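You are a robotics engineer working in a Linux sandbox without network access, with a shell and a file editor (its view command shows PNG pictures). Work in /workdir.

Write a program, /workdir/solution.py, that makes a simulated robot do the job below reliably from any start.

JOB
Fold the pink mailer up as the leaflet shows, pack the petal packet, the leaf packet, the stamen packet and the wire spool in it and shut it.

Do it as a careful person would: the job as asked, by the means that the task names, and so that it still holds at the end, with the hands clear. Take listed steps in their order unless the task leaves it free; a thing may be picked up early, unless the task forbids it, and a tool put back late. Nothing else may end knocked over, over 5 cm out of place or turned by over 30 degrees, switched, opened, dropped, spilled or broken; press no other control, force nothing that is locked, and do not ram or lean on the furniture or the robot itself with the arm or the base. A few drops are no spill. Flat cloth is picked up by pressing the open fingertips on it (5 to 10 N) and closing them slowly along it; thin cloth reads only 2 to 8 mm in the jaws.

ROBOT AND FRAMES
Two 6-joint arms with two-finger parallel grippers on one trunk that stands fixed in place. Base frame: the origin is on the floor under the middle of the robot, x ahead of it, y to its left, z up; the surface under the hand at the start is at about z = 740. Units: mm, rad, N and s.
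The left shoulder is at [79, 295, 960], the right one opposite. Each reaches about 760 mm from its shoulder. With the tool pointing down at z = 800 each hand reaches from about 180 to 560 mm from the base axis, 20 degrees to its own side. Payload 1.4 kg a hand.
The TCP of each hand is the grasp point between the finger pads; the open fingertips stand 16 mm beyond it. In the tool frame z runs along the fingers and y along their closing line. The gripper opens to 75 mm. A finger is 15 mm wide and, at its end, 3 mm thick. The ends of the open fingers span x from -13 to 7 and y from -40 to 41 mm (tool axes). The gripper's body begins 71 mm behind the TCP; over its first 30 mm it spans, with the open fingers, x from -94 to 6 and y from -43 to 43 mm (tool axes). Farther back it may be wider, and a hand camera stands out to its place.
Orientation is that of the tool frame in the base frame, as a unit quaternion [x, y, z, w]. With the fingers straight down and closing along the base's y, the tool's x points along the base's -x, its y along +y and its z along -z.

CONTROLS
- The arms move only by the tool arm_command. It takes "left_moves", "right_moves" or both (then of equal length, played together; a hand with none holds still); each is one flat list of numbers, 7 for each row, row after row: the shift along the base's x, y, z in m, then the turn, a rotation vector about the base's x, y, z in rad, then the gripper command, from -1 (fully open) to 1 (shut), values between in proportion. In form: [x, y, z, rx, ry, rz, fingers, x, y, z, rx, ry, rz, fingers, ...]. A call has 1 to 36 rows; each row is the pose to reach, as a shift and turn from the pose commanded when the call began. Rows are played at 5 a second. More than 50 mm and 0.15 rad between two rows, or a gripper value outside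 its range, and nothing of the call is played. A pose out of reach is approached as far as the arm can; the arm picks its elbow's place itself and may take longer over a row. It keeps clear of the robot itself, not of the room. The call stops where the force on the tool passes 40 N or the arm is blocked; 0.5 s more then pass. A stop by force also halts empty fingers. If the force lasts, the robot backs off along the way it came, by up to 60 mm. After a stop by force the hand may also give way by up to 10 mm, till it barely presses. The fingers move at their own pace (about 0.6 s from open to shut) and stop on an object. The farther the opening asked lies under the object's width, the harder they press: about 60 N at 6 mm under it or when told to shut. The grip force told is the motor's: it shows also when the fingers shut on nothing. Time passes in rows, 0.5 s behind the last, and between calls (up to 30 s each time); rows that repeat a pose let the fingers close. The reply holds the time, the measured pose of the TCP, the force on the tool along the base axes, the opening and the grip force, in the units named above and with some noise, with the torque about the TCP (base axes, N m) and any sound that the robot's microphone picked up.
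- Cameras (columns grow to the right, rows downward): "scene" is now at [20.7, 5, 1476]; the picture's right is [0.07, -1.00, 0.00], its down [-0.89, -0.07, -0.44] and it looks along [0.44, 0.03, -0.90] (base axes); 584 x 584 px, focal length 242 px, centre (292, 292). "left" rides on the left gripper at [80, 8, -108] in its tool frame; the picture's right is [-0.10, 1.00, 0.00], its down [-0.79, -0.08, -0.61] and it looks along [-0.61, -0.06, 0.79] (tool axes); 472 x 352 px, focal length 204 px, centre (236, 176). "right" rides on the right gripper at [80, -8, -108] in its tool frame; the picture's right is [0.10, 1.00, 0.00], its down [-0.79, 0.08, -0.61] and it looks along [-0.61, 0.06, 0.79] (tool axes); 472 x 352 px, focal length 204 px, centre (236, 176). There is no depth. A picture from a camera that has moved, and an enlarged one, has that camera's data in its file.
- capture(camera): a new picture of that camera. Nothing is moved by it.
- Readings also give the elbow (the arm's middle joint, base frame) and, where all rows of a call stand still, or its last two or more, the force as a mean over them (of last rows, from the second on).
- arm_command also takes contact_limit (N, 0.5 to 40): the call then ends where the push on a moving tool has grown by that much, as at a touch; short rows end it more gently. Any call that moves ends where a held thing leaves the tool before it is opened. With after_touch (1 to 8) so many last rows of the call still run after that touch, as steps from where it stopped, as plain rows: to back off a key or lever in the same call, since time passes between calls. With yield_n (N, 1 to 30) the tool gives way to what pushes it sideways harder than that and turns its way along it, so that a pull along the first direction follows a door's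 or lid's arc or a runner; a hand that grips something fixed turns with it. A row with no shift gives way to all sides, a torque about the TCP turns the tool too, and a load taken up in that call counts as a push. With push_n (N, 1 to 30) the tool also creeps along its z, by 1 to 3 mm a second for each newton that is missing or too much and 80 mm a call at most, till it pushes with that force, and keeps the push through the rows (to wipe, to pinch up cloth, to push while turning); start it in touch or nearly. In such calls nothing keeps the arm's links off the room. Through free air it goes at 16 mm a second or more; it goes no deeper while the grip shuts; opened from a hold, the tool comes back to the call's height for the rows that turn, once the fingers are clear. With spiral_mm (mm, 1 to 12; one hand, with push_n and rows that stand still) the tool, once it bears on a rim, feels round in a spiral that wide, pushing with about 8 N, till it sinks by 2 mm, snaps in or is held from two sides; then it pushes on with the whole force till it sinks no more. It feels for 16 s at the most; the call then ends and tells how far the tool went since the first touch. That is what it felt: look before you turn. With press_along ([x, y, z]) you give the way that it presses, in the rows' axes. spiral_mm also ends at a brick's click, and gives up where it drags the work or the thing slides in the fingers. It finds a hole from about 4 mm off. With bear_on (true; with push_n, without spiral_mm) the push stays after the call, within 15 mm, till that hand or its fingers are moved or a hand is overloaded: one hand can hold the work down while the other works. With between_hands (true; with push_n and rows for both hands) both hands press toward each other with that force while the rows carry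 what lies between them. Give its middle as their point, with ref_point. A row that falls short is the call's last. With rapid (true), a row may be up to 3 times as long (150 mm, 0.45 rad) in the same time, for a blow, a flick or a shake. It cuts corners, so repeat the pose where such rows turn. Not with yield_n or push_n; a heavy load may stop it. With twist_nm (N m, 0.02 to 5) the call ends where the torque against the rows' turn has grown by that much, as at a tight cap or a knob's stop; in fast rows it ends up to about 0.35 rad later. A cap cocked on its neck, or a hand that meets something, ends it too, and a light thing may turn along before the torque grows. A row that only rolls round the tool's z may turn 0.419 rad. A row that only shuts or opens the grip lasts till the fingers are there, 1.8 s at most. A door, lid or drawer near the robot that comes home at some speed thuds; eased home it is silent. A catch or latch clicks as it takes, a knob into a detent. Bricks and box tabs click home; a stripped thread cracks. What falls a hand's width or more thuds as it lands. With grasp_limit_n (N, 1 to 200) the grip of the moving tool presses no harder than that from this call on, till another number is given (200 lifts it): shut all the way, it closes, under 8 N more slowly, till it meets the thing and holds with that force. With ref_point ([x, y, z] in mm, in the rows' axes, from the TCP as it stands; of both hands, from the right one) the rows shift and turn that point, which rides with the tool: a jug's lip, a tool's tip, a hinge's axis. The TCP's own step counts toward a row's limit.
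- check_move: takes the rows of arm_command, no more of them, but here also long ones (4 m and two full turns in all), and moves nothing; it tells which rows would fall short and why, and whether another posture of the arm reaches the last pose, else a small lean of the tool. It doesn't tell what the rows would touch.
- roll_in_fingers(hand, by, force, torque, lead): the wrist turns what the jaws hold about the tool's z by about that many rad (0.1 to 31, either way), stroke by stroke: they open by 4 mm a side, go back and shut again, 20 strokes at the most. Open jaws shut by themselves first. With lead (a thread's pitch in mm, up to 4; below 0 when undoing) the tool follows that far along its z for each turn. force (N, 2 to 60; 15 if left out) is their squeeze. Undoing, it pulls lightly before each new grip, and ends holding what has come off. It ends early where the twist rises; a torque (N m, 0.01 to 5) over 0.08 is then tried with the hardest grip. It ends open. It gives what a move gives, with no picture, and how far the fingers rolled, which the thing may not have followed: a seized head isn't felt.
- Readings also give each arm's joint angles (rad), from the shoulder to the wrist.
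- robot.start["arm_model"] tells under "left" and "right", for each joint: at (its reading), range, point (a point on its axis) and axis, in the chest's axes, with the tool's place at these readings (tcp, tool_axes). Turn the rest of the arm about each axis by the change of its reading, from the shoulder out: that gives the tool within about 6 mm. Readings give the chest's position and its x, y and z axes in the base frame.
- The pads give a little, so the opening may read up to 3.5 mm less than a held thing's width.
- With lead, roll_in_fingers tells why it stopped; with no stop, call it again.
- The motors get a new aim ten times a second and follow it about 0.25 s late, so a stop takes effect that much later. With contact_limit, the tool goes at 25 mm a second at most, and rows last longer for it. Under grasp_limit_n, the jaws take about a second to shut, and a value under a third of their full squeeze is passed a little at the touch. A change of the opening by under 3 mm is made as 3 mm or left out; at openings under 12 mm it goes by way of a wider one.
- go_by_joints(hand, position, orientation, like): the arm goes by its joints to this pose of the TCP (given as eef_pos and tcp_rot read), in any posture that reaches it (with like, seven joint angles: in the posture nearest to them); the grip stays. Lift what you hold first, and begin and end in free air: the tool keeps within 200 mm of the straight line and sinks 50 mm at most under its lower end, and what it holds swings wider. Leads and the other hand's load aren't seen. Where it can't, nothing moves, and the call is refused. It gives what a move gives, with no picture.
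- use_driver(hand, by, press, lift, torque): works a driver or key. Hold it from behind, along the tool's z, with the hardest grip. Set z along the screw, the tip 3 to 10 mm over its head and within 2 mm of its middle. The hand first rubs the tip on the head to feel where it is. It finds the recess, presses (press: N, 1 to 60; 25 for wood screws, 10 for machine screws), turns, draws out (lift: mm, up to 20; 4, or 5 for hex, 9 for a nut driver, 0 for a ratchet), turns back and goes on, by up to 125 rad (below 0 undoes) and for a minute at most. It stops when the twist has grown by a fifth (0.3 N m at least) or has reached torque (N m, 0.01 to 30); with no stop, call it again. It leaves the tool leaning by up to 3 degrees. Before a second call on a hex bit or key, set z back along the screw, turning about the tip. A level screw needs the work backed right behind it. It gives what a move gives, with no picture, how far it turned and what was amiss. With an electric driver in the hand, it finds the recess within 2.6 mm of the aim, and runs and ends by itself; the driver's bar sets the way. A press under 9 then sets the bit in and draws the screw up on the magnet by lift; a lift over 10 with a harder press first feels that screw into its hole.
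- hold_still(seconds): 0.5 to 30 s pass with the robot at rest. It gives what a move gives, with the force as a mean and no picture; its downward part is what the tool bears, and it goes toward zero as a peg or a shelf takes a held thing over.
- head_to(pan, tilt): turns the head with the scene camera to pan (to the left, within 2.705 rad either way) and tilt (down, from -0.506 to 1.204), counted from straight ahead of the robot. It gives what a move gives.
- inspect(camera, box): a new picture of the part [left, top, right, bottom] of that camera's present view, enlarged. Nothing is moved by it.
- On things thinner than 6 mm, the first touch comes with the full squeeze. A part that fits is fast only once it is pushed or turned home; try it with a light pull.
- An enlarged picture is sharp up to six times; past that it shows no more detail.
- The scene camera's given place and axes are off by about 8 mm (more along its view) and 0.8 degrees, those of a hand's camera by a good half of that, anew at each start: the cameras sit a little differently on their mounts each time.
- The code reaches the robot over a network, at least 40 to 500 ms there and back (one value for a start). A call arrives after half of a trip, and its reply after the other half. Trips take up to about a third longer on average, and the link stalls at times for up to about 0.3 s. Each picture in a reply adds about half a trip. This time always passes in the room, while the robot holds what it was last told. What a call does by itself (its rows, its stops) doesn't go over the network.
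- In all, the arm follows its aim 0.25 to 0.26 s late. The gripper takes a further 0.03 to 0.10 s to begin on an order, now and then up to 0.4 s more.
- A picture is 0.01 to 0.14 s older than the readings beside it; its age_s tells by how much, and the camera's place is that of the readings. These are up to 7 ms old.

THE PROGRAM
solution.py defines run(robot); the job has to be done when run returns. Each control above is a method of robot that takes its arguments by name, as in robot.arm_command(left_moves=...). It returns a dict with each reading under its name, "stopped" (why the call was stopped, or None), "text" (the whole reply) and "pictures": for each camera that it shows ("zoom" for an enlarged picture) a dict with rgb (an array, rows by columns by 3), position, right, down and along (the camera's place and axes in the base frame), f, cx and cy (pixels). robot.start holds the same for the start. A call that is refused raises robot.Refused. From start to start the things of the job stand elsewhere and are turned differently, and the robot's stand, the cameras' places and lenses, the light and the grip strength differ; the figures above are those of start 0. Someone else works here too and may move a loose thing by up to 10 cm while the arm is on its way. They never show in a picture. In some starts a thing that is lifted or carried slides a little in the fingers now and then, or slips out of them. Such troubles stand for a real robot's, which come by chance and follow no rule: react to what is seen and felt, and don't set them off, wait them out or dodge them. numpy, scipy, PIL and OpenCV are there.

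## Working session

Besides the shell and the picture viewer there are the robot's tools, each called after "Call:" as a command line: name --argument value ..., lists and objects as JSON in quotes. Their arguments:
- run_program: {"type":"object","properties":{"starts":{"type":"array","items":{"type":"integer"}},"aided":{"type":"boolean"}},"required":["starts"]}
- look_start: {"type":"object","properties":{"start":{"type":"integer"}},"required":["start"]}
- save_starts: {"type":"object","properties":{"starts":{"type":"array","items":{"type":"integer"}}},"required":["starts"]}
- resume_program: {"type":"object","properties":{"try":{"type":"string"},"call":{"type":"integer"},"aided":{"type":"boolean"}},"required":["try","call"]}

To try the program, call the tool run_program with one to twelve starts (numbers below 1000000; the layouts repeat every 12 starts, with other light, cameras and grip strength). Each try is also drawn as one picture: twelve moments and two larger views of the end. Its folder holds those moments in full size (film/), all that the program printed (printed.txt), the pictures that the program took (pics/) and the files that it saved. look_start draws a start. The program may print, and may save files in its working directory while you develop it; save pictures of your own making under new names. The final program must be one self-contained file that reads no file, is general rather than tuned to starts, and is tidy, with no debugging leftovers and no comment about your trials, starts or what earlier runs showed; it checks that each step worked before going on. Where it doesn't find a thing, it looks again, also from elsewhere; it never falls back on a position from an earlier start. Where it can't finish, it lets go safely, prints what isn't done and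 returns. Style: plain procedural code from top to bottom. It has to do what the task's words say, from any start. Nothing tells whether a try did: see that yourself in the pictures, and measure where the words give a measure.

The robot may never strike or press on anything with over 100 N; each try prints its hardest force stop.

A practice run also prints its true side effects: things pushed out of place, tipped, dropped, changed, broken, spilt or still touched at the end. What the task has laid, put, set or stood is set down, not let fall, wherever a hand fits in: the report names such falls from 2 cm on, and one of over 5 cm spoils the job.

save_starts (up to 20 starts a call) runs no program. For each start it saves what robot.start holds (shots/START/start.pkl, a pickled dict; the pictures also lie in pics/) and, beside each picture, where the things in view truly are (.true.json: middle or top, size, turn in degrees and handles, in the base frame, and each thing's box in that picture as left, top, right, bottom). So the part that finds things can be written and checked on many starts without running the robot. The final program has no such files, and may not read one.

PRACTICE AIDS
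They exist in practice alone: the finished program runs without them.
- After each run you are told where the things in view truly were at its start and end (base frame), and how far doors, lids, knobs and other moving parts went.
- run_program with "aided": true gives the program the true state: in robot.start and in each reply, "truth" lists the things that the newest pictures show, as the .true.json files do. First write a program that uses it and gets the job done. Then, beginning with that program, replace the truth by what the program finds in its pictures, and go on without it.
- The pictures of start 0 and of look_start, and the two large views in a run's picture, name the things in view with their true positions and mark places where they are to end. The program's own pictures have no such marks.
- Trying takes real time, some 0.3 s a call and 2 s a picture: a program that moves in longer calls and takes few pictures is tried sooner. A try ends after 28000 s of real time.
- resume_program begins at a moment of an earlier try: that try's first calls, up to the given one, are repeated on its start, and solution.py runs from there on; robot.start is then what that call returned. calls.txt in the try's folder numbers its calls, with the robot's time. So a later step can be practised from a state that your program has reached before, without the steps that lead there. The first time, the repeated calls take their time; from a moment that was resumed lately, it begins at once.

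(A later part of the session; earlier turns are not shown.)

```bash
cd /workdir; cat src/p2_vision.py
```

```text
# ---------------------------------------------------------------- pictures

def as_view(picture):
    """A picture as its camera's data, its brightness, and how red and how blue it is against green."""
    rgb = np.log(cv2.GaussianBlur(picture['rgb'].astype(np.float32), (0, 0), 0.7) + 8)
    return dict(position=np.array(picture['position'], float), f=picture['f'], centre=vec(picture['cx'], picture['cy']),
                axes=np.column_stack([picture['right'], picture['down'], picture['along']]),
                bright=np.exp(rgb.max(2)), red=rgb[..., 0] - rgb[..., 1], blue=rgb[..., 2] - rgb[..., 1])


def project(view, points):
    """Column and row of points of the base frame, counted from the middle of the first pixel."""
    seen = (points - view['position']) @ view['axes']
    return view['centre'] - 0.5 + view['f'] * seen[..., :2] / np.maximum(seen[..., 2:], 1)


def cast(view, pixels, z=TABLE):
    """The points at height z that these pixels show."""
    rays = np.insert((pixels + 0.5 - view['centre']) / view['f'], 2, 1, axis=-1) @ view['axes'].T
    return view['position'] + rays * (z - view['position'][2]) / rays[..., 2:]


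def sample(image, pixels, outside=0.0):
    return map_coordinates(image, [pixels[..., 1], pixels[..., 0]], order=1, cval=outside)


def shifted(view, errors):
    return dict(view, position=view['position'] + errors[:3], axes=from_rotvec(errors[3:6]) @ view['axes'])


def scene_view(points):
    """A picture of the scene camera, enlarged to these points."""
    pixels = project(world['scene'], np.array(points))
    box = np.clip(np.r_[pixels.min(0), pixels.max(0) + 1], 0, np.tile(2 * world['scene']['centre'], 2))
    reply = world['robot'].inspect(camera='scene', box=[int(edge) for edge in box])
    return shifted(as_view(reply['pictures']['zoom']), world['scene errors'])


def hand_view(h):
    """A picture of a hand's camera, with the camera's place in the tool frame and the links' angles."""
    view, (p, R) = as_view(world['robot'].capture(camera=h)['pictures'][h]), pose(arms[h]['read'], motor_angles(h))
    return dict(view, position=(view['position'] - p) @ R, axes=R.T @ view['axes'], q=link_angles(h))


def placed(view, model, errors):
    """A hand_view() with the camera's place in the base frame."""
    p, R = pose(model, view['q'])
    return dict(view, position=p + R @ (view['position'] + errors[6:9]),
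                axes=R @ from_rotvec(errors[9:12]) @ view['axes'])


def over_table(view, far):
    """The mask of a picture's part that shows the room in front of the robot, up to x = far."""
    x, y, _ = cast(view, np.indices(view['red'].shape)[::-1].T).T
    return (x > 150) & (x < far) & (abs(y) < 500)


def learn_colours(views):
    """Redness and blueness of the card and of the table's wood, as this camera has them."""
    red, blue, bright = np.hstack([np.array([view['red'], view['blue'], view['bright']])[:, over_table(view, 640)]
                                   for view in views])
    warm = (red > 0.14) & (red < 0.6) & (blue > -1) & (blue < 0.3) & (bright > 90)
    split = -0.2
    for _ in range(8):
        card, wood = (vec(np.median(red[warm & part]), np.median(blue[warm & part]))
                      for part in (blue > split, blue < split))
        split = (card[1] + wood[1]) / 2
    return card, wood


def card_and_wood(view, colours):
    """Masks of what has the card's colour, also where it is overexposed, and of what has the wood's."""
    card, wood = colours
    red, blue, bright = view['red'], view['blue'], view['bright']
    bluer = blue > (card[1] + wood[1]) / 2
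    pink = (red > card[0] * 0.55) & (red < card[0] + 0.45) | (bright > 252) & (red + blue > card.sum() * 0.3)
    return pink & bluer & (bright > 22), ~bluer & (red > wood[0] * 0.4) & (bright > 50)


def largest(mask):
    _, labels, stats, _ = cv2.connectedComponentsWithStats(np.uint8(mask))
    return labels == 1 + np.argmax(np.r_[stats[1:, cv2.CC_STAT_AREA], 0])


def square(size):
    return np.ones((int(size) | 1,) * 2, np.uint8)


# ---------------------------------------------------------------- the mailer in a picture

def number_blank():
    """A map of the flat blank, a pixel a mm, that holds each panel's number; its origin is at (300, 300)."""
    numbers = np.full((600, 600), -1, np.int16)
    for number, (*_, outline) in enumerate(PANELS.values()):
        cv2.fillPoly(numbers, [np.int32(np.round(np.array(outline) + 300))], number)
    return numbers


def trace_cut_edges():
    """Points 4 mm apart on the blank's cut edges: their panels' numbers, places, outward normals, and whether
    they lie on the outline rather than in a slit."""
    found = []
    for number, (*_, outline) in enumerate(PANELS.values()):
        for a, b in zip(np.array(outline), np.roll(outline, -1, axis=0)):
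            length = norm(b - a)
            for t in np.arange(2, length - 1.9, 4) / length:
                point, out = a + (b - a) * t, vec(b[1] - a[1], a[0] - b[0]) / length
                free = [BLANK[tuple(np.int32(np.round(point + out * gap + 300))[::-1])] < 0 for gap in (1.6, 6)]
                if free[0]:
                    found.append((number, (*point, 0), (*out, 0), free[1]))
    return [np.array(column) for column in zip(*found)]


BLANK = number_blank()
EDGE_PANELS, EDGE_POINTS, EDGE_NORMALS, ON_OUTLINE = trace_cut_edges()
OUTLINES = [np.insert(np.array(outline, float), 2, 0, axis=1) for *_, outline in PANELS.values()]


def mark_card(view):
    """Add maps of the card's faces (1, else -1, and 0 where the background looks the same), of contours, and of
    cut edges, which show as thin pale lines."""
    mm = view['f'] / norm(vec(420, 0, TABLE + 60) - view['position'])
    first = world['first view']
    scale = view['f'] / first['f']
    enlarge = np.c_[scale * np.eye(2), view['centre'] - 0.5 - scale * (first['centre'] - 0.5)]
    was_pink, was_pale = (cv2.warpAffine(first[key], enlarge, view['red'].shape[::-1]) for key in ('pink', 'pale'))
    pink, wood = card_and_wood(view, world['colours'])
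    faces = np.select([pink, ~wood & (view['bright'] > 245)], [1 - was_pink, 1 - was_pale], -1).astype(np.float32)
    pale = np.clip(1 - view['red'] / world['colours'][0][0], 0, 0.7) / 0.7
    lines = cv2.morphologyEx(pale, cv2.MORPH_TOPHAT, square(7 * mm))
    slope = np.hypot(*np.gradient(np.log(view['bright']))) + np.hypot(*np.gradient(view['blue']))
    return dict(view, mm=mm, faces=faces, lines=cv2.GaussianBlur(lines, (0, 0), mm),
                contours=cv2.GaussianBlur(np.minimum(slope * 8, 1), (0, 0), mm))


def silhouette(view, poses):
    mask = np.zeros(view['faces'].shape, np.uint8)
    for outline, (R, t) in zip(OUTLINES, poses.values()):
        face = 1.5 * np.sign((view['position'] - t) @ R[:, 2]) * UP
        cv2.fillPoly(mask, [np.int32(8 * project(view, (outline + face) @ R.T + t))], 1, shift=3)
    return mask


def likeness(view, shape):
    """How well a mailer of this shape explains a picture: about the mm² of card that it accounts for."""
    poses = panel_poses(shape)
    mask = silhouette(view, poses)
    faces = cv2.mean(view['faces'], mask)[0] * cv2.countNonZero(mask) / view['mm'] ** 2

    R, t = (np.array(part) for part in zip(*poses.values()))
    eyes = np.einsum('pi,pij->pj', view['position'] - t, R)
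    near = 1.5 * np.sign(eyes) * UP
    rays = eyes[EDGE_PANELS] - EDGE_POINTS
    rays /= norm(rays)[:, None]
    facing, length = (rays * EDGE_NORMALS).sum(1), np.hypot((rays * EDGE_NORMALS).sum(1), rays[:, 2])
    points = EDGE_POINTS + near[EDGE_PANELS] * (facing < 0.2)[:, None]
    points = np.einsum('nij,nj->ni', R[EDGE_PANELS], points) + t[EDGE_PANELS]
    flat = (points[None] - t[:, None]) @ R
    part = flat[..., 2:] / (flat[..., 2:] - eyes[:, None, 2:] + 1e-9)
    through = np.clip(flat + (eyes[:, None] - flat) * part + 300.5, 0, 599).astype(int)
    hidden = ((BLANK[through[..., 1], through[..., 0]] == np.arange(len(R))[:, None]) & (part[..., 0] > 0.003)).any(0)
    pixels = project(view, points)
    return faces + ~hidden @ (40 * facing * (facing > 0.2) * (sample(view['lines'], pixels) - 0.15)
                              + 12 * length * (sample(view['contours'], pixels) - 0.3))


def fit_shape(view, shape, creases):
    """Change a shape's place and the angles of these creases till it explains the picture best.
    Where the picture tells little, a crease keeps its angle."""
    expected = {name: shape[name] for name in creases}
    most = {name: 115 if 'inner' in name else 93 if name == 'lid' else 102 for name in creases}
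    slides = [{'x': 1}, {'y': 1}, {'bearing': 0.5}]
    folds = [{name: 1} for name in creases]
    pairs = [{'back': 1, 'lid': -1.3}, {'lid': 1, 'tuck': -2}]
    pairs += [{h + ' outer': 1, h + other: -2} for h in HANDS for other in (' top', ' inner')]
    folds += [pair for pair in pairs if set(pair) <= set(creases)]

    def best_of(way, sizes):
        trials = [{**shape, **{key: shape[key] + size * part for key, part in way.items()}} for size in sizes]
        return max((trial for trial in trials if all(-45 < trial[name] < most[name] for name in creases)),
                   default=shape, key=lambda trial: likeness(view, trial) - sum(
                       5 * min(abs(trial[name] - angle), 30) for name, angle in expected.items()))

    for reach, ways in ((16, slides), (6, slides), (2, slides), (None, folds), (2, slides + folds), (None, folds),
                        (1, slides + folds), (0.5, slides + folds)):
        for _ in range(8 if reach else 1):
            before = shape
            for way in ways:
                shape = best_of(way, (0, -reach, reach) if reach else np.arange(-120, 121, 3))
            if shape == before:
                break
    return shape


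def unexplained(view, shape):
    """The share of the card in a picture that lies outside a shape."""
    card = largest(cv2.morphologyEx(np.uint8(view['faces'] > 0), cv2.MORPH_OPEN, square(5)))
    return 1 - cv2.dilate(silhouette(view, panel_poses(shape)), square(4 * view['mm']))[card].mean() if card.any() else 1


def search(view, shapes):
    """The place, anywhere in a picture, at which one of these shapes fits best."""
    def middle(mask):
        return cast(view, np.argwhere(mask)[:, ::-1].mean(0), TABLE + 20)

    card = largest(cv2.morphologyEx(np.uint8((view['faces'] > 0) & over_table(view, 800)), cv2.MORPH_OPEN, square(3)))
    if not card.any():
        raise Setback('the mailer is not in view')
    guesses = [dict(shape, x=420, y=0, bearing=bearing) for shape in shapes for bearing in range(-180, 180, 6)]
    for guess in guesses:
        guess['x'], guess['y'], _ = (420, 0, 0) + middle(card) - middle(silhouette(view, panel_poses(guess)))
    return fit_shape(view, max(guesses, key=lambda guess: likeness(view, guess)), [])


def mark_outside(view, colours):
    """Add a map of how many pixels each one lies outside the card (inside: below 0), and of where that is sure."""
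    card, wood = card_and_wood(view, colours)
    card = largest(cv2.morphologyEx(np.uint8(card), cv2.MORPH_OPEN, square(3)))
    wood = cv2.morphologyEx(np.uint8(wood), cv2.MORPH_OPEN, square(5)) > 0
    to_card, to_wood = (cv2.distanceTransform(np.uint8(~mask), cv2.DIST_L2, cv2.DIST_MASK_PRECISE)
                        for mask in (card, wood))
    hidden = cv2.morphologyEx(np.uint8(~card & ~wood), cv2.MORPH_OPEN, square(5))
    hidden[[0, -1]] = hidden[:, [0, -1]] = 1
    return dict(view, outside=cv2.GaussianBlur(to_card - to_wood, (0, 0), 1), sure=1.0 - cv2.dilate(hidden, square(9)))


def outline_pixels(view, shape):
    """Where the flat blank's outline lies in a picture; of an edge that faces the camera its foot shows."""
    R, t = panel_poses(shape)['floor']
    points, normals = EDGE_POINTS[ON_OUTLINE] @ R.T + t, EDGE_NORMALS[ON_OUTLINE] @ R.T
    points[:, 2] += np.where(((view['position'] - points) * normals).sum(1) > 0, -0.8, 1.5)
    return project(view, points)


def fit_outline(views, pixels_of, spreads):
    """The errors, of about these spreads, with which pixels_of(errors) lie on the blank's outline in all views,
    and the share of the outline that then does."""
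    errors = np.zeros(len(spreads))
    for tolerance in (20, 10, 5, 2.5, 1.5, 1.2):
        seen = [sample(view['sure'], pixels) > 0.5 for view, pixels in zip(views, pixels_of(errors))]

        def misfit(scaled):
            found = np.concatenate([sample(view['outside'], np.clip(pixels[use], 0, vec(*view['sure'].shape[::-1]) - 1))
                                    for view, pixels, use in zip(views, pixels_of(scaled * spreads), seen)])
            return np.r_[found / np.hypot(1, found / tolerance) / 4, scaled]

        fit = least_squares(misfit, errors / spreads + 1e-3, diff_step=1e-2, max_nfev=8)
        errors = fit.x * spreads
    return errors, np.mean(abs(fit.fun[:-len(spreads)]) < 0.25)


# ---------------------------------------------------------------- the things to pack in a picture

SIZES = {'petal packet': (64, 46, 18), 'leaf packet': (60, 36, 17), 'stamen packet': (50, 30, 17),
         'wire spool': (40, 40, 17)}


def coloured_patches(view, name, colours):
    """The hulls of the patches in a thing's colour that lie over the table, the largest first."""
    red, blue = view['red'] - colours[1][0], view['blue'] - colours[1][1]
    mask = {'petal packet': (red > 0.55) & (blue > 0.15), 'leaf packet': (red < -0.35) & (blue < 0.05),
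            'stamen packet': (red > -0.25) & (blue < -0.5), 'wire spool': (red < -0.38) & (blue > 0.55)}[name]
    mask = cv2.morphologyEx(np.uint8(mask & (view['bright'] > 35)), cv2.MORPH_CLOSE, square(5))
    patches = []
    for blob in cv2.findContours(mask, cv2.RETR_EXTERNAL, cv2.CHAIN_APPROX_NONE)[0]:
        hull = np.float32(cv2.convexHull(blob))
        outline = cast(view, hull[:, 0], TABLE + 10)
        area, (x, y, _) = cv2.contourArea(np.float32(outline[:, :2])), outline.mean(0)
        if 60 < area < 7000 and world['edge'] - 30 < x < world['edge'] + 520 and abs(y) < 660:
            patches.append((area, hull))
    return [hull for _, hull in sorted(patches, key=lambda patch: -patch[0])[:3]]


def coloured_corners(name, place):
    """Corners of a thing's coloured part: the whole of a packet, the round label of the spool."""
    length, width, height = SIZES[name]
    if length == width:
        corners = [16.5 * level(angle) + height * UP for angle in range(0, 360, 30)]
    else:
        corners = [(X * length / 2, Y * width / 2, Z * height) for X in (-1, 1) for Y in (-1, 1) for Z in (0, 1)]
    return np.array(corners) @ turn(UP, place[2]).T + (*place[:2], TABLE)


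def find_thing(view, name, colours):
    """A thing's x, y and the bearing of its long side, or None if the picture does not show it whole."""
    for hull in coloured_patches(view, name, colours):
        def overlap(place):
            outline = cv2.convexHull(np.float32(project(view, coloured_corners(name, place))))
            common = cv2.intersectConvexConvex(hull, outline)[0]
            return common / (cv2.contourArea(hull) + cv2.contourArea(outline) - common)

        x, y, _ = cast(view, hull[:, 0], TABLE + 10).mean(0)
        place = max((vec(x, y, bearing) for bearing in range(0, 180, 15)), key=overlap)
        for step in (6, 6, 3, 3, 1.5, 1.5, 0.7, 0.4):
            for way in np.diag([1, 1, 2]):
                place = max((place + way * step * k for k in (0, -1, 1)), key=overlap)
        if overlap(place) > 0.6:
            return place
    return None


# ---------------------------------------------------------------- looking round

def table_view():
    return scene_view([(x, y, TABLE) for x in (140, 900) for y in (-640, 640)])


def mailer_view():
    """A picture of the mailer as it is expected to be, with a margin."""
    corners = np.vstack([outline @ R.T + t for outline, (R, t) in zip(OUTLINES, panel_poses(mailer).values())])
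    return scene_view(np.vstack([corners + 50 * level(bearing) for bearing in (0, 90, 180, 270)]))


def locate(name, overview):
    """find_thing() in pictures enlarged to the patches of the thing's colour in an overview."""
    for hull in coloured_patches(overview, name, world['colours']):
        spot = cast(overview, hull[:, 0], TABLE + 10).mean(0)
        place = find_thing(scene_view([spot + 110 * level(bearing) for bearing in (0, 90, 180, 270)]), name,
                           world['colours'])
        if place is not None:
            return place
    return None


def survey():
    """Learn the colours, the table's extent and the background, and find the flat blank."""
    view = world['first view'] = table_view()
    world['colours'] = learn_colours([view])
    pink, wood = card_and_wood(view, world['colours'])
    blank = largest(cv2.morphologyEx(np.uint8(pink & over_table(view, 780)), cv2.MORPH_OPEN, square(5)))
    apart = cv2.dilate(np.uint8(blank), square(7)) == 0
    view['pink'], view['pale'] = (cv2.dilate(np.float32(mask & apart), square(3))
                                  for mask in (pink, ~wood & (view['bright'] > 150)))
    view['table'] = np.float32(blank | wood & (view['bright'] > 0.6 * np.median(view['bright'][wood])))
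    rows = [x for x in range(150, 400, 5) if np.mean(on_table([(x, y) for y in range(-300, 301, 10)])) < 0.7]
    world['edge'] = max(rows, default=150)
    mailer.update(search(mark_card(view), [{name: 0 for name in PANELS if name != 'floor'}]))


def find_mailer(creases):
    """Fit the mailer's place and these creases to a new picture, which is returned. If the mailer is not as
    expected, it is searched for on the whole table, also in the shape that it was last seen in."""
    for again in (False, True):
        if again:
            mailer.update(search(mark_card(table_view()), [mailer, world['last seen']]))
        view = mark_card(mailer_view())
        mailer.update(fit_shape(view, dict(mailer), creases))
        if unexplained(view, mailer) < 0.04:
            break
    world['last seen'] = dict(mailer)
    return view


def on_table(places):
    view = world['first view']
    return sample(view['table'], project(view, np.insert(np.array(places, float), 2, TABLE, axis=1))) > 0.5


def calibrate_scene_camera():
    """Fit the scene camera's mount, and the flat blank's place, to the blank's outline."""
    view = mark_outside(mailer_view(), world['colours'])

    def blank(errors):
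        return {**mailer, **{key: mailer[key] + error for key, error in zip(('x', 'y', 'bearing'), errors[6:])}}

    errors, share = fit_outline([view], lambda errors: [outline_pixels(shifted(view, errors), blank(errors))],
                                vec(8, 8, 12, 0.014, 0.014, 0.014, 40, 40, 5))
    if share < 0.6:
        raise Setback('the flat mailer was not found')
    world['scene errors'] = errors[:6]
    world['first view'] = shifted(world['first view'], errors)
    mailer.update(blank(errors))
    world['last seen'] = dict(mailer)


def calibrate_arm(h):
    """Look at the flat blank from many poses, and fit the arm's errors to those pictures."""
    chance, poses = np.random.default_rng(len(h)), []
    while len(poses) < 12:
        roll = -30 * SIDE[h] + chance.uniform(-100, 100)
        p = vec(390, (at(0, 40)[1] + 80 * SIDE[h]) / 2, TABLE) + chance.uniform((-70, -100, 50), (90, 100, 100))
        R = from_rotvec(chance.uniform(-0.65, 0.65, 3) * (1, 1, 0)) @ tool(roll)
        if within_reach(h, p, R, floor=70) and (p + HULL @ R.T)[:, 0].max() < 580:
            poses.append((roll, p, R))
    views = []
    for _, p, R in sorted(poses, key=lambda entry: entry[0]):
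        move({h: [dict(p=p + 15 * UP, R=R, g=0, swing=True), dict(p=p, n=2), dict(n=1)]}, speed=42)
        views.append(hand_view(h))
    stand_by(h)
    colours = learn_colours([placed(view, arms[h]['read'], np.zeros(18)) for view in views])
    views = [mark_outside(view, colours) for view in views]

    def pixels_of(errors):
        model = corrected(arms[h]['read'], errors)
        return [outline_pixels(placed(view, model, errors), mailer) for view in views]

    errors, share = fit_outline(views, pixels_of, np.repeat([0.03, 0.07, 5, 0.008, 20, 0.03], 3))
    if share < 0.7:
        raise Setback(f'the {h} hand did not see the mailer where it was expected')
    arms[h].update(true=corrected(arms[h]['read'], errors), errors=errors, colours=colours)
    arms[h]['p'], arms[h]['R'] = pose(arms[h]['true'], arms[h]['q'])
```

```bash
cd /workdir; cat src/harness.py; cat dev/t.sh dev/off.py; ls dev runs | tr '\n' ' '
```

```text
# ======== dev harness
import pickle,sys,time,base64,zlib,traceback
np.set_printoptions(precision=1,suppress=True,linewidth=220)
LOG=open('log.txt','w'); DEV=dict(truth={},shown={},rec=[],calls=0,states={},stop=None,zoom=(),resume=None,hook=None)
def log(*a): print(*a,file=LOG,flush=True)
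SHORT={'front wall':'front','back wall':'back','lid':'lid','tuck flap':'tuck'}
for _s in HANDS: SHORT.update({_s+' outer wall':_s+' outer',_s+' wall top':_s+' top',_s+' inner wall':_s+' inner',_s+' front ear':_s+' front ear',_s+' back ear':_s+' back ear',_s+' lid wing':_s+' wing'})
def ab(k): return k.replace('left ','L').replace('right ','R').replace('front ear','fe').replace('back ear','be').replace('outer','O').replace('inner','I').replace('top','S').replace('wing','W').replace('front','F').replace('back','K').replace('bearing','b')
def short(s): return ' '.join('%s=%.0f'%(ab(k),v) for k,v in s.items() if abs(v)>.6)
def iv(v): return '(%s)'%','.join('%.0f'%x for x in v)
def true_shape():
    d={SHORT[n[12:]]:t['now'] for n,t in DEV['truth'].items() if 'now' in t}; t=DEV['truth'].get('pink mailer')
    if t:
        d.update(x=t['centre'][0],y=t['centre'][1],bearing=wrap(t['yaw']+90),tilt=t['tilt'])
        if 'gauge' in DEV: d['x'],d['y'],_=mine(vec(d['x'],d['y'],0)); d['bearing']=wrap(d['bearing']+DEV['gauge'][0])
    return d
def mine(p): a,t,m=DEV['gauge']; return turn(UP,a)@(np.array(p,float)-t)+m
def true_things():
    s=true_shape(); out=[]
    for n in SIZES:
        t=DEV['truth'].get(n)
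        if t and 'gauge' in DEV:
            p=mine(t['centre']); l=(p-vec(s['x'],s['y'],TABLE))@turn(UP,s['bearing']-90)
            out.append('%s%s%s'%(n[:2],'in'+iv([*l,wrap(t['yaw']-s['bearing'],180)]) if norm(l[:2])<110 else iv([*p[:2],p[2]-TABLE,wrap(t['yaw'],180)]),' tilt%d'%t['tilt'] if t['tilt']>3 else ''))
    return out
def news():
    s=true_shape(); ch={k:v for k,v in s.items() if abs(v-DEV['shown'].get(k,0))>1.6}; DEV['shown'].update(ch)
    return ' '.join('%s=%.0f'%(ab(k),v) for k,v in ch.items())
class Spy:
    def __init__(s,r): s.r=r; s.start=r.start; s.Refused=r.Refused; s.note(r.start)
    def note(s,r):
        for t in r.get('truth',[]): DEV['truth'][t['name']]=t
    def __getattr__(s,n):
        def f(**k):
            r=getattr(s.r,n)(**k); s.note(r); DEV['calls']+=1
            if n in('inspect','capture'):
                p=list(r['pictures'].values())[0]; DEV['rec'].append(dict(call=DEV['calls'],by=sys._getframe(2).f_code.co_name,kind=k['camera'],pic={a:b for a,b in p.items() if a!='rgb'},truth=true_shape(),mailer=dict(mailer)))
            else:
                extra=[l for l in r['text'].splitlines() if l.startswith(('heard','stopped')) or 'reach' in l or 'leant' in l or 'short' in l]
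                if extra: log('  NOTE',DEV['calls'],extra)
            return r
        return f
def who():
    f=sys._getframe(2); names=[]
    while f and f.f_code.co_name not in('perform','run'):
        if f.f_code.co_name not in('move','play','<module>','_play','wait'): names.append('%s:%d'%(f.f_code.co_name,f.f_lineno-f.f_code.co_firstlineno))
        f=f.f_back
    return names
_play=play
def play(steps,options):
    names=who(); want={h:steps[-1][h]['p'] for h in steps[0]}; j3={h:min(s[h]['q'][2] for s in steps) for h in want}
    try: _play(steps,options)
    finally:
        if names and not any(n.startswith(('stand_by','calibrate','clear_view')) for n in names):
            log('  #%d %s'%(DEV['calls'],names[0]),*['%s%s e%s g%.0f f%.0f'%(h[0],iv(local(where(h)[0])),iv((where(h)[0]-want[h])@turn(UP,mailer['bearing']-90)),opening(h),norm(world['reply'][h+'_wrist_force']))+(' STRETCH%.1f'%j3[h] if j3[h]<.75 else '') for h in want],'|',news())
    if any(n.split(':')[0] in DEV['zoom'] or n in DEV['zoom'] for n in names[:1]): scene_view([at(0,0,50)+190*level(b) for b in(0,90,180,270)])
_wait=wait
def wait(seconds): _wait(seconds); log('  #%d wait |'%DEV['calls'],news())
def state():
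    w={k:v for k,v in world.items() if k not in('robot','reply','scene','first view')}; f=world['first view']
    w['first view']={k:(np.uint8(v) if k in('pink','pale','table') else v) for k,v in f.items() if k not in('red','blue','bright')}
    return base64.b85encode(zlib.compress(pickle.dumps(dict(world=w,mailer=dict(mailer),gauge=DEV.get('gauge'),arms={h:{k:arms[h].get(k) for k in('read','errors','colours')} for h in HANDS})))).decode()
_look=look
def look():
    _look(); t=true_shape()
    if 'gauge' not in DEV and 'x' in t:
        m=DEV['cal']; DEV['gauge']=(wrap(m['bearing']-t['bearing']),vec(t['x'],t['y'],0),vec(m['x'],m['y'],0)); t=true_shape()
    DEV['shown']=dict(t); DEV['states'][DEV['calls']]=state(); dump()
    log('LOOK #%d t=%.0f'%(DEV['calls'],world['reply']['time_s']),short(mailer),'u%.3f'%DEV.get('un',0),'| ERR',' '.join('%s%+.0f'%(ab(k),wrap(mailer[k]-v)) for k,v in t.items() if k in mailer and abs(wrap(mailer[k]-v))>(2 if k in('x','y','bearing') else 4)),*([x for x in true_things() if 'in(' in x or 'tilt' in x]),world['packed'] or '')
_un=unexplained
def unexplained(view,shape): DEV['un']=_un(view,shape); return DEV['un']
_csc=calibrate_scene_camera
def calibrate_scene_camera(): _csc(); DEV['cal']=dict(mailer)
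_ft=find_things
def find_things(): _ft(); log('  things',*['%s%s'%(n[:2],iv(p)) for n,p in world['things'].items()],'| true',*true_things())
_f1=find_thing
def find_thing(view,name,colours):
    p=_f1(view,name,colours)
    if 'q' in view: log('  hand sees',name[:2],p if p is None else iv(p),'| true',*[x for x in true_things() if x[:2]==name[:2]])
    return p
_perform=perform
class Quit(BaseException): pass
def perform(step):
    if DEV['stop'] and DEV['stop'](step): raise Quit
    log('STEP',step[0].__name__,*[a if isinstance(a,str) else ','.join(map(ab,a)) if isinstance(a,list) else '%.0f'%a for a in step[1:]])
    try: _perform(step)
    except Setback as e: log('SETBACK',e); raise
def dump(): pickle.dump(dict(rec=DEV['rec'],states=DEV['states']),open('rec.pkl','wb'))
_begin=begin
def begin(robot):
    if DEV['resume']:
        robot.start=dict(robot.start,pictures=robot.r.capture(camera='scene')['pictures']); DEV['calls']+=1; log(sorted(robot.start))
    _begin(robot)
    if DEV['resume']:
        d=pickle.loads(zlib.decompress(base64.b85decode(DEV['resume']))); world.update(d['world']); mailer.update(d['mailer']); DEV['gauge']=d['gauge']; world['calibrated']=True
        for k in('pink','pale','table'): world['first view'][k]=np.float32(world['first view'][k])
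        for h in HANDS:
            a=arms[h]; a.update(d['arms'][h]); a['true']=corrected(a['read'],a['errors']); take_stock(h); aim_anew(h)
        if DEV['hook']: DEV['hook']()
_run=run
def run(robot):
    try: _run(Spy(robot))
    except Quit: log('QUIT')
    except Exception: log('CRASH',traceback.format_exc()); raise
    finally: dump(); log('END t=%.0f'%world['reply']['time_s'],short(true_shape()),*true_things())
#!/bin/bash
# t.sh RUN START 'pattern' nlines [width]: log from the first line that matches
awk -v p="$3" '$0~p{f=1} f' /workdir/runs/$1_start$2/log.txt | sed -E "s/(F=90 K=90|LO=90|LS=81|LI=99|Lfe=90|Lbe=90|RO=90|RS=81|RI=99|Rfe=90|Rbe=90) //g; s/ \['petal.*//; s/^  //" | head -$4 | cut -c1-${5:-170}
import pickle,sys,time,glob,json
for f in ('p1_core','p2_vision'): exec(open('/workdir/src/%s.py'%f).read())
np.set_printoptions(precision=1,suppress=True,linewidth=220)
def rec(run):
    d=pickle.load(open(glob.glob('/workdir/runs/%s/rec.pkl'%run)[0],'rb'))
    for r in d['rec']: r['pic']['rgb']=cv2.imdecode(r['pic']['rgb'],1)
    return d
def load(f):
    p=json.load(open(f+'.json')); p['rgb']=cv2.imread(f+'.png')[...,::-1].copy(); return p
def true0(s): 
    t=json.load(open('/workdir/shots/%d/pics/000_scene.true.json'%s)); return {x['name']:x for x in (t if isinstance(t,list) else t.get('things',t))}
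import base64,zlib
def looks(run):
    """yield (call, truth, mailer before, picture) for each mailer_view; sets world from the saved state"""
    d=pickle.load(open('/workdir/runs/%s/rec.pkl'%run,'rb')); files=sorted(glob.glob('/workdir/runs/%s/pics/*.json'%run),key=lambda f:int(f.split('/')[-1].split('_')[0]))
    metas=[(f,json.load(open(f))) for f in files]; out=[]; j=0
    for r in d['rec']:
        while not(abs(metas[j][1]['f']-r['pic']['f'])<.01 and abs(metas[j][1]['cx']-r['pic']['cx'])<.01 and np.allclose(metas[j][1]['position'],r['pic']['position'],atol=.2)): j+=1
        r['file']=metas[j][0][:-5]; j+=1
        if r['call'] in d['states']: r['state']=d['states'][r['call']]; out.append(r)
    return out
def enter(r):
    s=pickle.loads(zlib.decompress(base64.b85decode(r['state']))); world.update(s['world']); mailer.clear(); mailer.update(r['mailer'])
    for k in('pink','pale','table'): world['first view'][k]=np.float32(world['first view'][k])
    return mark_card(shifted(as_view(load(r['file'])),world['scene errors']))
dev: a2.py a3.py a4.py a5.py a6.py a7.py a8.py a9.py c1.py cal.pkl cal_const.py card.py devlib.py dry.py dry2.py e1.py e10.py e11.py e12.py e13.py e14.py e15.py e16.py e17.py e18.py e19.py e2.py e20.py e21.py e22.py e23.py e3.py e4.py e5.py e6.py e7.py e8.py e9.py geo.py geo2.py kin.py l.sh lg.sh lib0.py lib1.py lib2.py lib3.py mk.sh mont.py o1.py o1.txt o2.py o2.txt o3.py off.py opt.py plot.py s.sh sol_046_dev.py src_046 src_049 steps.py steps_old1.py t.sh t1.py t10.py t11.py t12.py t13.py t2.py t3.py t4.py t5.py t6.py t7.py t8.py t9.py top.py v1.py v2.py v3.py v4.py v5.py v6.py vis0.py w.py x1.py x2.py x3.py x4.py x5.py x6.py  runs: 002_start0 003_start0 004_start0 004_start1 005_start0 005_start5 006_start0 007_start0 008_start0 009_start0 010_start0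 011_start0 012_start0 013_start0 014_start0 015_start0 016_start0 017_start0 018_start0 019_start0 020_start0 021_start0 022_start0 023_start0 024_start0 025_start0 026_start0 027_start0 028_start0 029_start0 030_start0 031_start0 032_start0 033_start0 034_start0 035_start0 036_start0 037_start0 038_start0 039_start0 040_start0 041_start0 041_start1 041_start10 041_start11 041_start2 041_start3 041_start4 041_start5 041_start6 041_start7 041_start8 041_start9 042_start0 042_start3 042_start6 042_start8 043_start0 043_start3 043_start6 043_start8 044_start1 044_start11 044_start8 044_start9 045_start1 045_start7 045_start8 045_start9 046_start1 046_start7 046_start8 046_start9 047_start0 047_start10 047_start11 047_start2 047_start3 047_start4 047_start5 047_start6 048_start0 048_start3 048_start5 048_start6 049_start12 049_start13 049_start14 049_start15 049_start16 049_start17 049_start18 049_start19 049_start20 049_start21 049_start22 049_start23 050_start21 051_start21 052_start21 
```

```bash
cd /workdir; for s in 13 21 23; do echo "== $s"; dev/t.sh 049 $s 'STEP fold_tuck' 48 190; done
```

```text
== 13
STEP fold_tuck
#379 take_panel:2 r(38,-56,34) e(-0,1,-0) g60 f4 | 
#380 take_panel:3 r(35,-54,35) e(-3,3,1) g2 f3 | x=410
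#381 carry:2 r(36,-59,36) e(1,-2,-3) g2 f5 | x=403
#382 carry:4 r(32,-60,37) e(-3,-2,3) g2 f13 | x=405 y=-12 b=-9
#383 fold_tuck:8 l(-63,61,201) e(-1,1,-4) g60 f3 | 
#384 fold_tuck:9 l(-63,60,202) e(-1,-1,-3) g2 f3 | lid=-4 tuck=1
#385 fold_tuck:11 l(-60,76,163) e(2,-2,0) g2 f7 | lid=-14 tuck=105 x=409 y=-14 b=-11
#386 wait | 
#387 fold_tuck:13 l(-61,23,184) e(1,-1,-2) g2 f1 | lid=2 tuck=64 tilt=2
#388 fold_tuck:14 l(-108,-10,204) e(-0,1,3) g40 f3 | tuck=61
#389 carry:2 r(34,-58,36) e(-1,-1,-3) g2 f3 | 
#390 carry:4 r(34,-54,37) e(-1,4,3) g2 f10 | x=422 y=-1 b=-1
#391 fold_tuck:16 r(84,-64,103) e(0,-0,-1) g56 f2 | tilt=0
LOOK #393 t=1016 tuck=39 LW=4 RW=-8 x=422 u0.000 | ERR tuck-22 pein(-57,11,12,-10) lein(-5,7,11,-1) stin(42,22,11,-1) wiin(42,-23,11,52)
STEP fold_tuck
#394 take_panel:2 r(40,-56,32) e(2,0,-2) g60 f5 | 
#395 take_panel:3 r(37,-53,34) e(-1,3,-0) g2 f6 | x=426
#396 carry:2 r(39,-60,34) e(2,-2,-5) g2 f5 | x=420 y=-3
#397 carry:4 r(36,-62,36) e(-1,-4,2) g2 f16 | x=402 y=-14 b=-9
#398 fold_tuck:8 l(-63,39,199) e(-1,1,0) g60 f2 | lid=-0
#399 fold_tuck:9 l(-63,38,196) e(-1,1,-2) g2 f3 | lid=-4 tuck=44
#400 fold_tuck:11 l(-60,76,163) e(2,-2,0) g2 f7 | lid=-16 tuck=106 x=406 y=-16 b=-11
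#401 wait | 
#402 fold_tuck:13 l(-61,24,186) e(1,-1,0) g2 f4 | lid=-1 tuck=66 tilt=2
#403 fold_tuck:14 l(-107,-11,203) e(1,0,3) g40 f4 | tuck=63
#404 carry:2 r(42,-62,36) e(6,-4,-3) g2 f3 | x=400 y=-21
#405 carry:4 r(36,-55,36) e(-1,2,2) g2 f12 | x=421 y=-3 b=-1
#406 fold_tuck:16 r(86,-62,103) e(-0,-0,-1) g56 f3 | tilt=0
LOOK #408 t=1069 lid=-2 tuck=62 LW=2 RW=-10 x=422 y=-3 u0.000 | ERR  pein(-56,10,12,-10) lein(-5,8,11,-1) stin(42,22,11,-1) wiin(43,-24,11,50)
STEP fold_wings
#409 take_panel:2 l(-126,57,119) e(-1,-0,-0) g50 f2 r(125,64,115) e(0,-0,-4) g50 f6 | 
#410 take_panel:3 l(-125,55,116) e(0,-2,-4) g2 f4 r(125,63,115) e(0,-2,-4) g2 f1 | 
#411 fold_wings:19 l(-84,9,111) e(1,-3,-3) g2 f5 r(87,12,111) e(1,-0,-3) g2 f5 | RW=92 LW=90 x=536
#412 fold_wings:19 l(-84,-4,91) e(2,-2,-5) g2 f5 r(83,-3,93) e(-3,-0,-3) g2 f2 | x=532 y=-0
#413 fold_wings:20 l(-87,-5,93) e(-1,-2,-3) g2 f5 r(143,-43,127) e(-1,-1,-3) g22 f4 | RW=83 lid=24 x=536 y=3 b=3
#414 fold_wings:21 r(21,5,166) e(1,4,7) g18 f8 | tuck=76 LW=88
#415 fold_wings:23 l(-146,-43,129) e(-2,-1,-1) g22 f4 | LW=84
#416 fold_wings:24 r(24,-38,119) e(4,-2,-4) g18 f6 | RW=88 lid=58 tuck=65 LW=88
#417 wait | 
#418 fold_wings:26 r(60,-36,200) e(0,0,-4) g18 f2 | lid=42 tuck=63
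LOOK #420 t=1116 lid=45 tuck=60 LW=88 RW=88 x=535 y=4 b=4 u0.000 | ERR  pein(-57,9,12,-9) lein(-6,6,11,0) stin(41,22,11,-1) wiin(43,-24,11,51)
STEP shut_lid
#421 shut_lid:15 l(-93,2,70) e(-1,2,1) g56 f24 r(-0,-47,158) e(-0,-2,-1) g36 f1 | 
#422 shut_lid:20 r(-1,-25,123) e(-1,-0,1) g36 f8 | tuck=113
#423 shut_lid:21 r(-1,-32,97) e(-1,6,12) g33 f6 | lid=59 tuck=116
#424 shut_lid:22 r(-0,-51,43) e(-0,2,1) g61 f8 | lid=91 tuck=88
#425 shut_lid:23 l(-121,-1,105) e(0,-1,-4) g56 f2 | 
== 21
STEP fold_tuck
#359 take_panel:2 r(36,-56,35) e(-2,0,1) g60 f4 | 
#360 take_panel:3 r(34,-54,36) e(-4,2,2) g2 f4 | x=409
#361 carry:2 r(34,-61,36) e(-0,-3,-2) g2 f5 | x=402
#362 carry:4 r(30,-61,38) e(-4,-3,4) g2 f17 | y=-12 b=-9
#363 fold_tuck:8 l(-64,55,206) e(-2,-2,1) g60 f1 | x=404
#364 fold_tuck:9 l(-64,56,206) e(-2,-1,1) g2 f6 | tuck=1
#365 fold_tuck:11 l(-62,77,161) e(-0,-1,-2) g2 f7 | lid=-18 tuck=111 x=406 b=-11
#366 wait | 
#367 fold_tuck:13 l(-63,24,186) e(-1,-1,-0) g2 f2 | lid=-2 tuck=68
#368 fold_tuck:14 l(-108,-10,203) e(-0,1,3) g40 f4 | lid=-4 tuck=64
#369 carry:2 r(35,-58,37) e(1,-1,-2) g2 f3 | 
#370 carry:4 r(32,-54,38) e(-2,4,4) g2 f12 | x=422 y=-0 b=-1 tilt=2
#371 fold_tuck:16 r(84,-62,104) e(-0,1,0) g56 f3 | tilt=0
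LOOK #373 t=959 lid=-2 tuck=62 RW=-9 x=423 y=-1 u0.000 | ERR  pein(-55,9,12,-7) lein(-3,6,11,-2) stin(40,22,11,-0) wiin(43,-23,11,78)
STEP fold_wings
#374 take_panel:2 l(-128,59,117) e(-3,1,-2) g50 f5 r(125,63,114) e(1,-1,-5) g50 f6 | 
#375 take_panel:3 l(-128,57,114) e(-3,-1,-5) g2 f5 r(124,64,114) e(-0,-1,-5) g2 f6 | 
#376 fold_wings:19 l(-84,9,110) e(1,-3,-4) g2 f4 r(86,9,110) e(1,-3,-4) g2 f5 | RW=90 LW=92 x=537
#377 fold_wings:19 l(-84,-3,92) e(2,-1,-4) g2 f3 r(84,-4,92) e(-2,-1,-4) g2 f4 | x=534
#378 fold_wings:20 l(-84,-3,92) e(1,-1,-3) g2 f4 r(145,-44,127) e(0,-2,-3) g22 f4 | RW=83 lid=24 y=2
#379 fold_wings:21 r(19,4,166) e(-1,2,7) g18 f5 STRETCH0.7 | tuck=76
#380 fold_wings:23 l(-144,-42,129) e(1,-0,-1) g22 f5 | LW=83
#381 fold_wings:24 r(19,-39,121) e(-1,-3,-2) g18 f6 | RW=88 lid=57 LW=88 tuck=71
#382 wait | 
#383 fold_wings:26 r(60,-36,199) e(-0,-0,-4) g18 f2 | lid=41 tuck=64
LOOK #385 t=1007 lid=45 tuck=56 LW=88 RW=90 x=534 y=1 u0.000 | ERR tuck-9 pein(-55,8,12,-6) lein(-3,5,11,-2) stin(40,22,11,-0) wiin(43,-25,11,78)
STEP shut_lid
#386 shut_lid:15 l(-91,-1,75) e(0,-1,6) g56 f27 r(1,-44,161) e(1,0,-1) g36 f2 | 
#387 shut_lid:20 r(0,-20,135) e(0,5,13) g36 f11 | tuck=106
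#388 shut_lid:21 r(-2,-18,130) e(-2,20,45) g34 f11 | lid=45 tuck=110
#389 shut_lid:22 r(4,-50,50) e(4,3,9) g60 f10 | lid=86 tuck=58 x=550 y=-3 b=7
#390 shut_lid:23 l(-121,-0,105) e(1,-0,-4) g56 f2 | 
#391 wait | 
#392 shut_lid:25 r(28,-73,125) e(-2,0,-1) g60 f5 | lid=67
LOOK #394 t=1041 lid=72 tuck=77 LW=89 RW=89 x=550 y=-4 b=7 u0.000 | ERR lid+6 tuck+19 pein(-55,9,12,-7) lein(-3,4,11,-3) stin(40,20,11,-1) wiin(42,-27,11,76)
STEP shut_lid
#395 shut_lid:15 l(-92,0,72) e(-0,0,3) g56 f26 r(-0,-64,89) e(-0,-1,1) g36 f6 | tuck=68 x=552
#396 shut_lid:20 r(7,-23,115) e(7,1,-6) g36 f8 | lid=56 tuck=92 x=565 y=-6 b=12
#397 shut_lid:21 r(6,-34,87) e(6,4,2) g33 f4 | lid=72 tuck=84
#398 shut_lid:22 r(2,-51,50) e(2,2,8) g61 f12 | lid=86 tuck=52
#399 shut_lid:23 l(-121,-3,105) e(0,-3,-4) g56 f3 | 
#400 wait | 
NOTE 401 ['stopped in row 8 (right hand): the held thing left the tool; the commanded pose is now the measured one']
#401 shut_lid:25 r(8,-67,58) e(-22,6,-68) g60 f0 | lid=75 x=572
SETBACK stopped in row 8 (right hand): the held thing left the tool; the commanded pose is now the measured one
#404 let_go:9 l(-123,-2,107) e(-0,-0,-0) g75 f3 | 
#405 let_go:10 l(-162,0,179) e(0,2,-2) g75 f3 | 
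== 23
STEP fold_tuck
#350 take_panel:2 r(39,-56,35) e(1,0,1) g60 f5 | 
#351 take_panel:3 r(38,-55,35) e(-0,1,1) g3 f3 | x=414
#352 carry:2 r(40,-61,37) e(2,-4,-2) g3 f6 | x=408 y=-1
#353 carry:4 r(34,-61,38) e(-4,-3,4) g3 f15 | x=405 y=-11 b=-9
#354 fold_tuck:8 l(-63,59,200) e(-1,-2,-5) g60 f7 | 
#355 fold_tuck:9 l(-63,59,200) e(-1,-2,-5) g2 f7 | 
#356 fold_tuck:11 l(-60,77,166) e(2,-1,3) g2 f7 | lid=-14 tuck=105 x=408 y=-13 b=-11
#357 wait | 
#358 fold_tuck:13 l(-62,21,184) e(0,-4,-2) g2 f1 | lid=3 F=91 tuck=62 tilt=2
#359 fold_tuck:14 l(-108,-11,203) e(-0,0,2) g40 f5 | lid=1
#360 carry:2 r(41,-59,38) e(3,-2,-1) g3 f4 | x=406
#361 carry:4 r(37,-53,37) e(-1,5,3) g3 f12 | x=423 y=-0 b=-0
#362 fold_tuck:16 r(88,-63,103) e(0,1,-1) g56 f3 | tilt=0
LOOK #364 t=904 lid=2 tuck=36 LW=1 RW=-9 x=424 y=-1 u0.000 | ERR tuck-25 pein(-55,8,12,-7) lein(-2,6,11,-2) stin(42,25,11,1) wiin(44,-22,11,82)
STEP fold_tuck
#365 take_panel:2 r(38,-57,35) e(0,-1,1) g60 f5 | 
#366 take_panel:3 r(37,-56,35) e(-1,0,1) g3 f4 | x=426
#367 carry:2 r(39,-60,36) e(1,-2,-3) g3 f5 | x=421 y=-3
#368 carry:4 r(35,-60,37) e(-2,-3,3) g3 f16 | x=405 y=-13 b=-9
#369 fold_tuck:8 l(-62,31,196) e(0,-3,-2) g60 f3 | 
#370 fold_tuck:9 l(-61,35,198) e(1,1,-1) g2 f2 | lid=-3 tuck=41
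#371 fold_tuck:11 l(-59,76,164) e(3,-2,1) g2 f7 | lid=-17 tuck=108 x=408 b=-11
#372 wait | y=-15
#373 fold_tuck:13 l(-60,22,187) e(2,-2,1) g2 f4 | lid=-1 tuck=66 tilt=2
#374 fold_tuck:14 l(-109,-11,203) e(-1,-0,3) g40 f4 | lid=-3 tuck=64
#375 carry:2 r(39,-58,36) e(2,-0,-3) g3 f4 | tilt=0
#376 carry:4 r(37,-54,37) e(-1,3,3) g3 f12 | x=422 y=-2 b=-1 tilt=2
#377 fold_tuck:16 r(88,-62,104) e(1,1,1) g56 f2 | tilt=0
LOOK #379 t=955 lid=-2 tuck=63 LW=1 RW=-8 x=424 y=-3 b=-1 u0.000 | ERR  pein(-54,7,12,-7) lein(-2,6,11,-1) stin(42,26,11,2) wiin(44,-22,11,83)
STEP fold_wings
#380 take_panel:2 l(-125,57,118) e(-0,-1,-1) g50 f1 r(127,62,114) e(2,-2,-4) g50 f7 | 
#381 take_panel:3 l(-125,57,118) e(-0,-1,-1) g2 f4 r(126,62,114) e(1,-3,-5) g2 f6 | RW=-8
#382 fold_wings:19 l(-83,9,112) e(2,-3,-1) g2 f4 r(88,10,110) e(3,-2,-4) g2 f4 | RW=92 LW=90 x=536 y=-3 b=1
#383 fold_wings:19 l(-81,-4,96) e(5,-1,-0) g2 f4 r(87,-5,91) e(2,-3,-5) g2 f3 | x=532 b=-1
#384 fold_wings:20 l(-84,-4,97) e(2,-2,2) g2 f4 r(146,-43,128) e(1,-1,-2) g22 f5 | RW=83 lid=24 x=536 y=1 b=2
#385 fold_wings:21 r(21,3,166) e(1,1,7) g18 f8 | tuck=78
#386 fold_wings:23 l(-144,-43,126) e(0,-1,-4) g22 f5 | LW=83
#387 fold_wings:24 r(22,-40,120) e(2,-4,-4) g18 f6 | RW=88 lid=58 tuck=66 LW=88
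#388 wait | 
#389 fold_wings:26 r(59,-36,198) e(-1,-0,-5) g18 f2 | lid=42 tuck=64
LOOK #391 t=1002 lid=46 tuck=-12 LW=88 RW=89 x=534 b=2 u0.000 | ERR tuck-76 y-2 pein(-55,6,12,-7) lein(-2,4,11,-1) stin(42,25,11,2) wiin(44,-24,11,83)
STEP fold_tuck
#392 take_panel:2 r(33,-41,55) e(-5,15,21) g60 f10 | lid=44 x=553 y=73 b=4
#393 take_panel:3 r(34,-46,38) e(-4,10,4) g0 f2 | x=548 y=75 b=1
SETBACK the front wall is not between the jaws
#396 let_go:9 r(33,-46,38) e(-0,0,1) g25 f1 | x=551 y=77
#397 let_go:10 r(77,-50,103) e(2,-2,-6) g25 f3 | 
```

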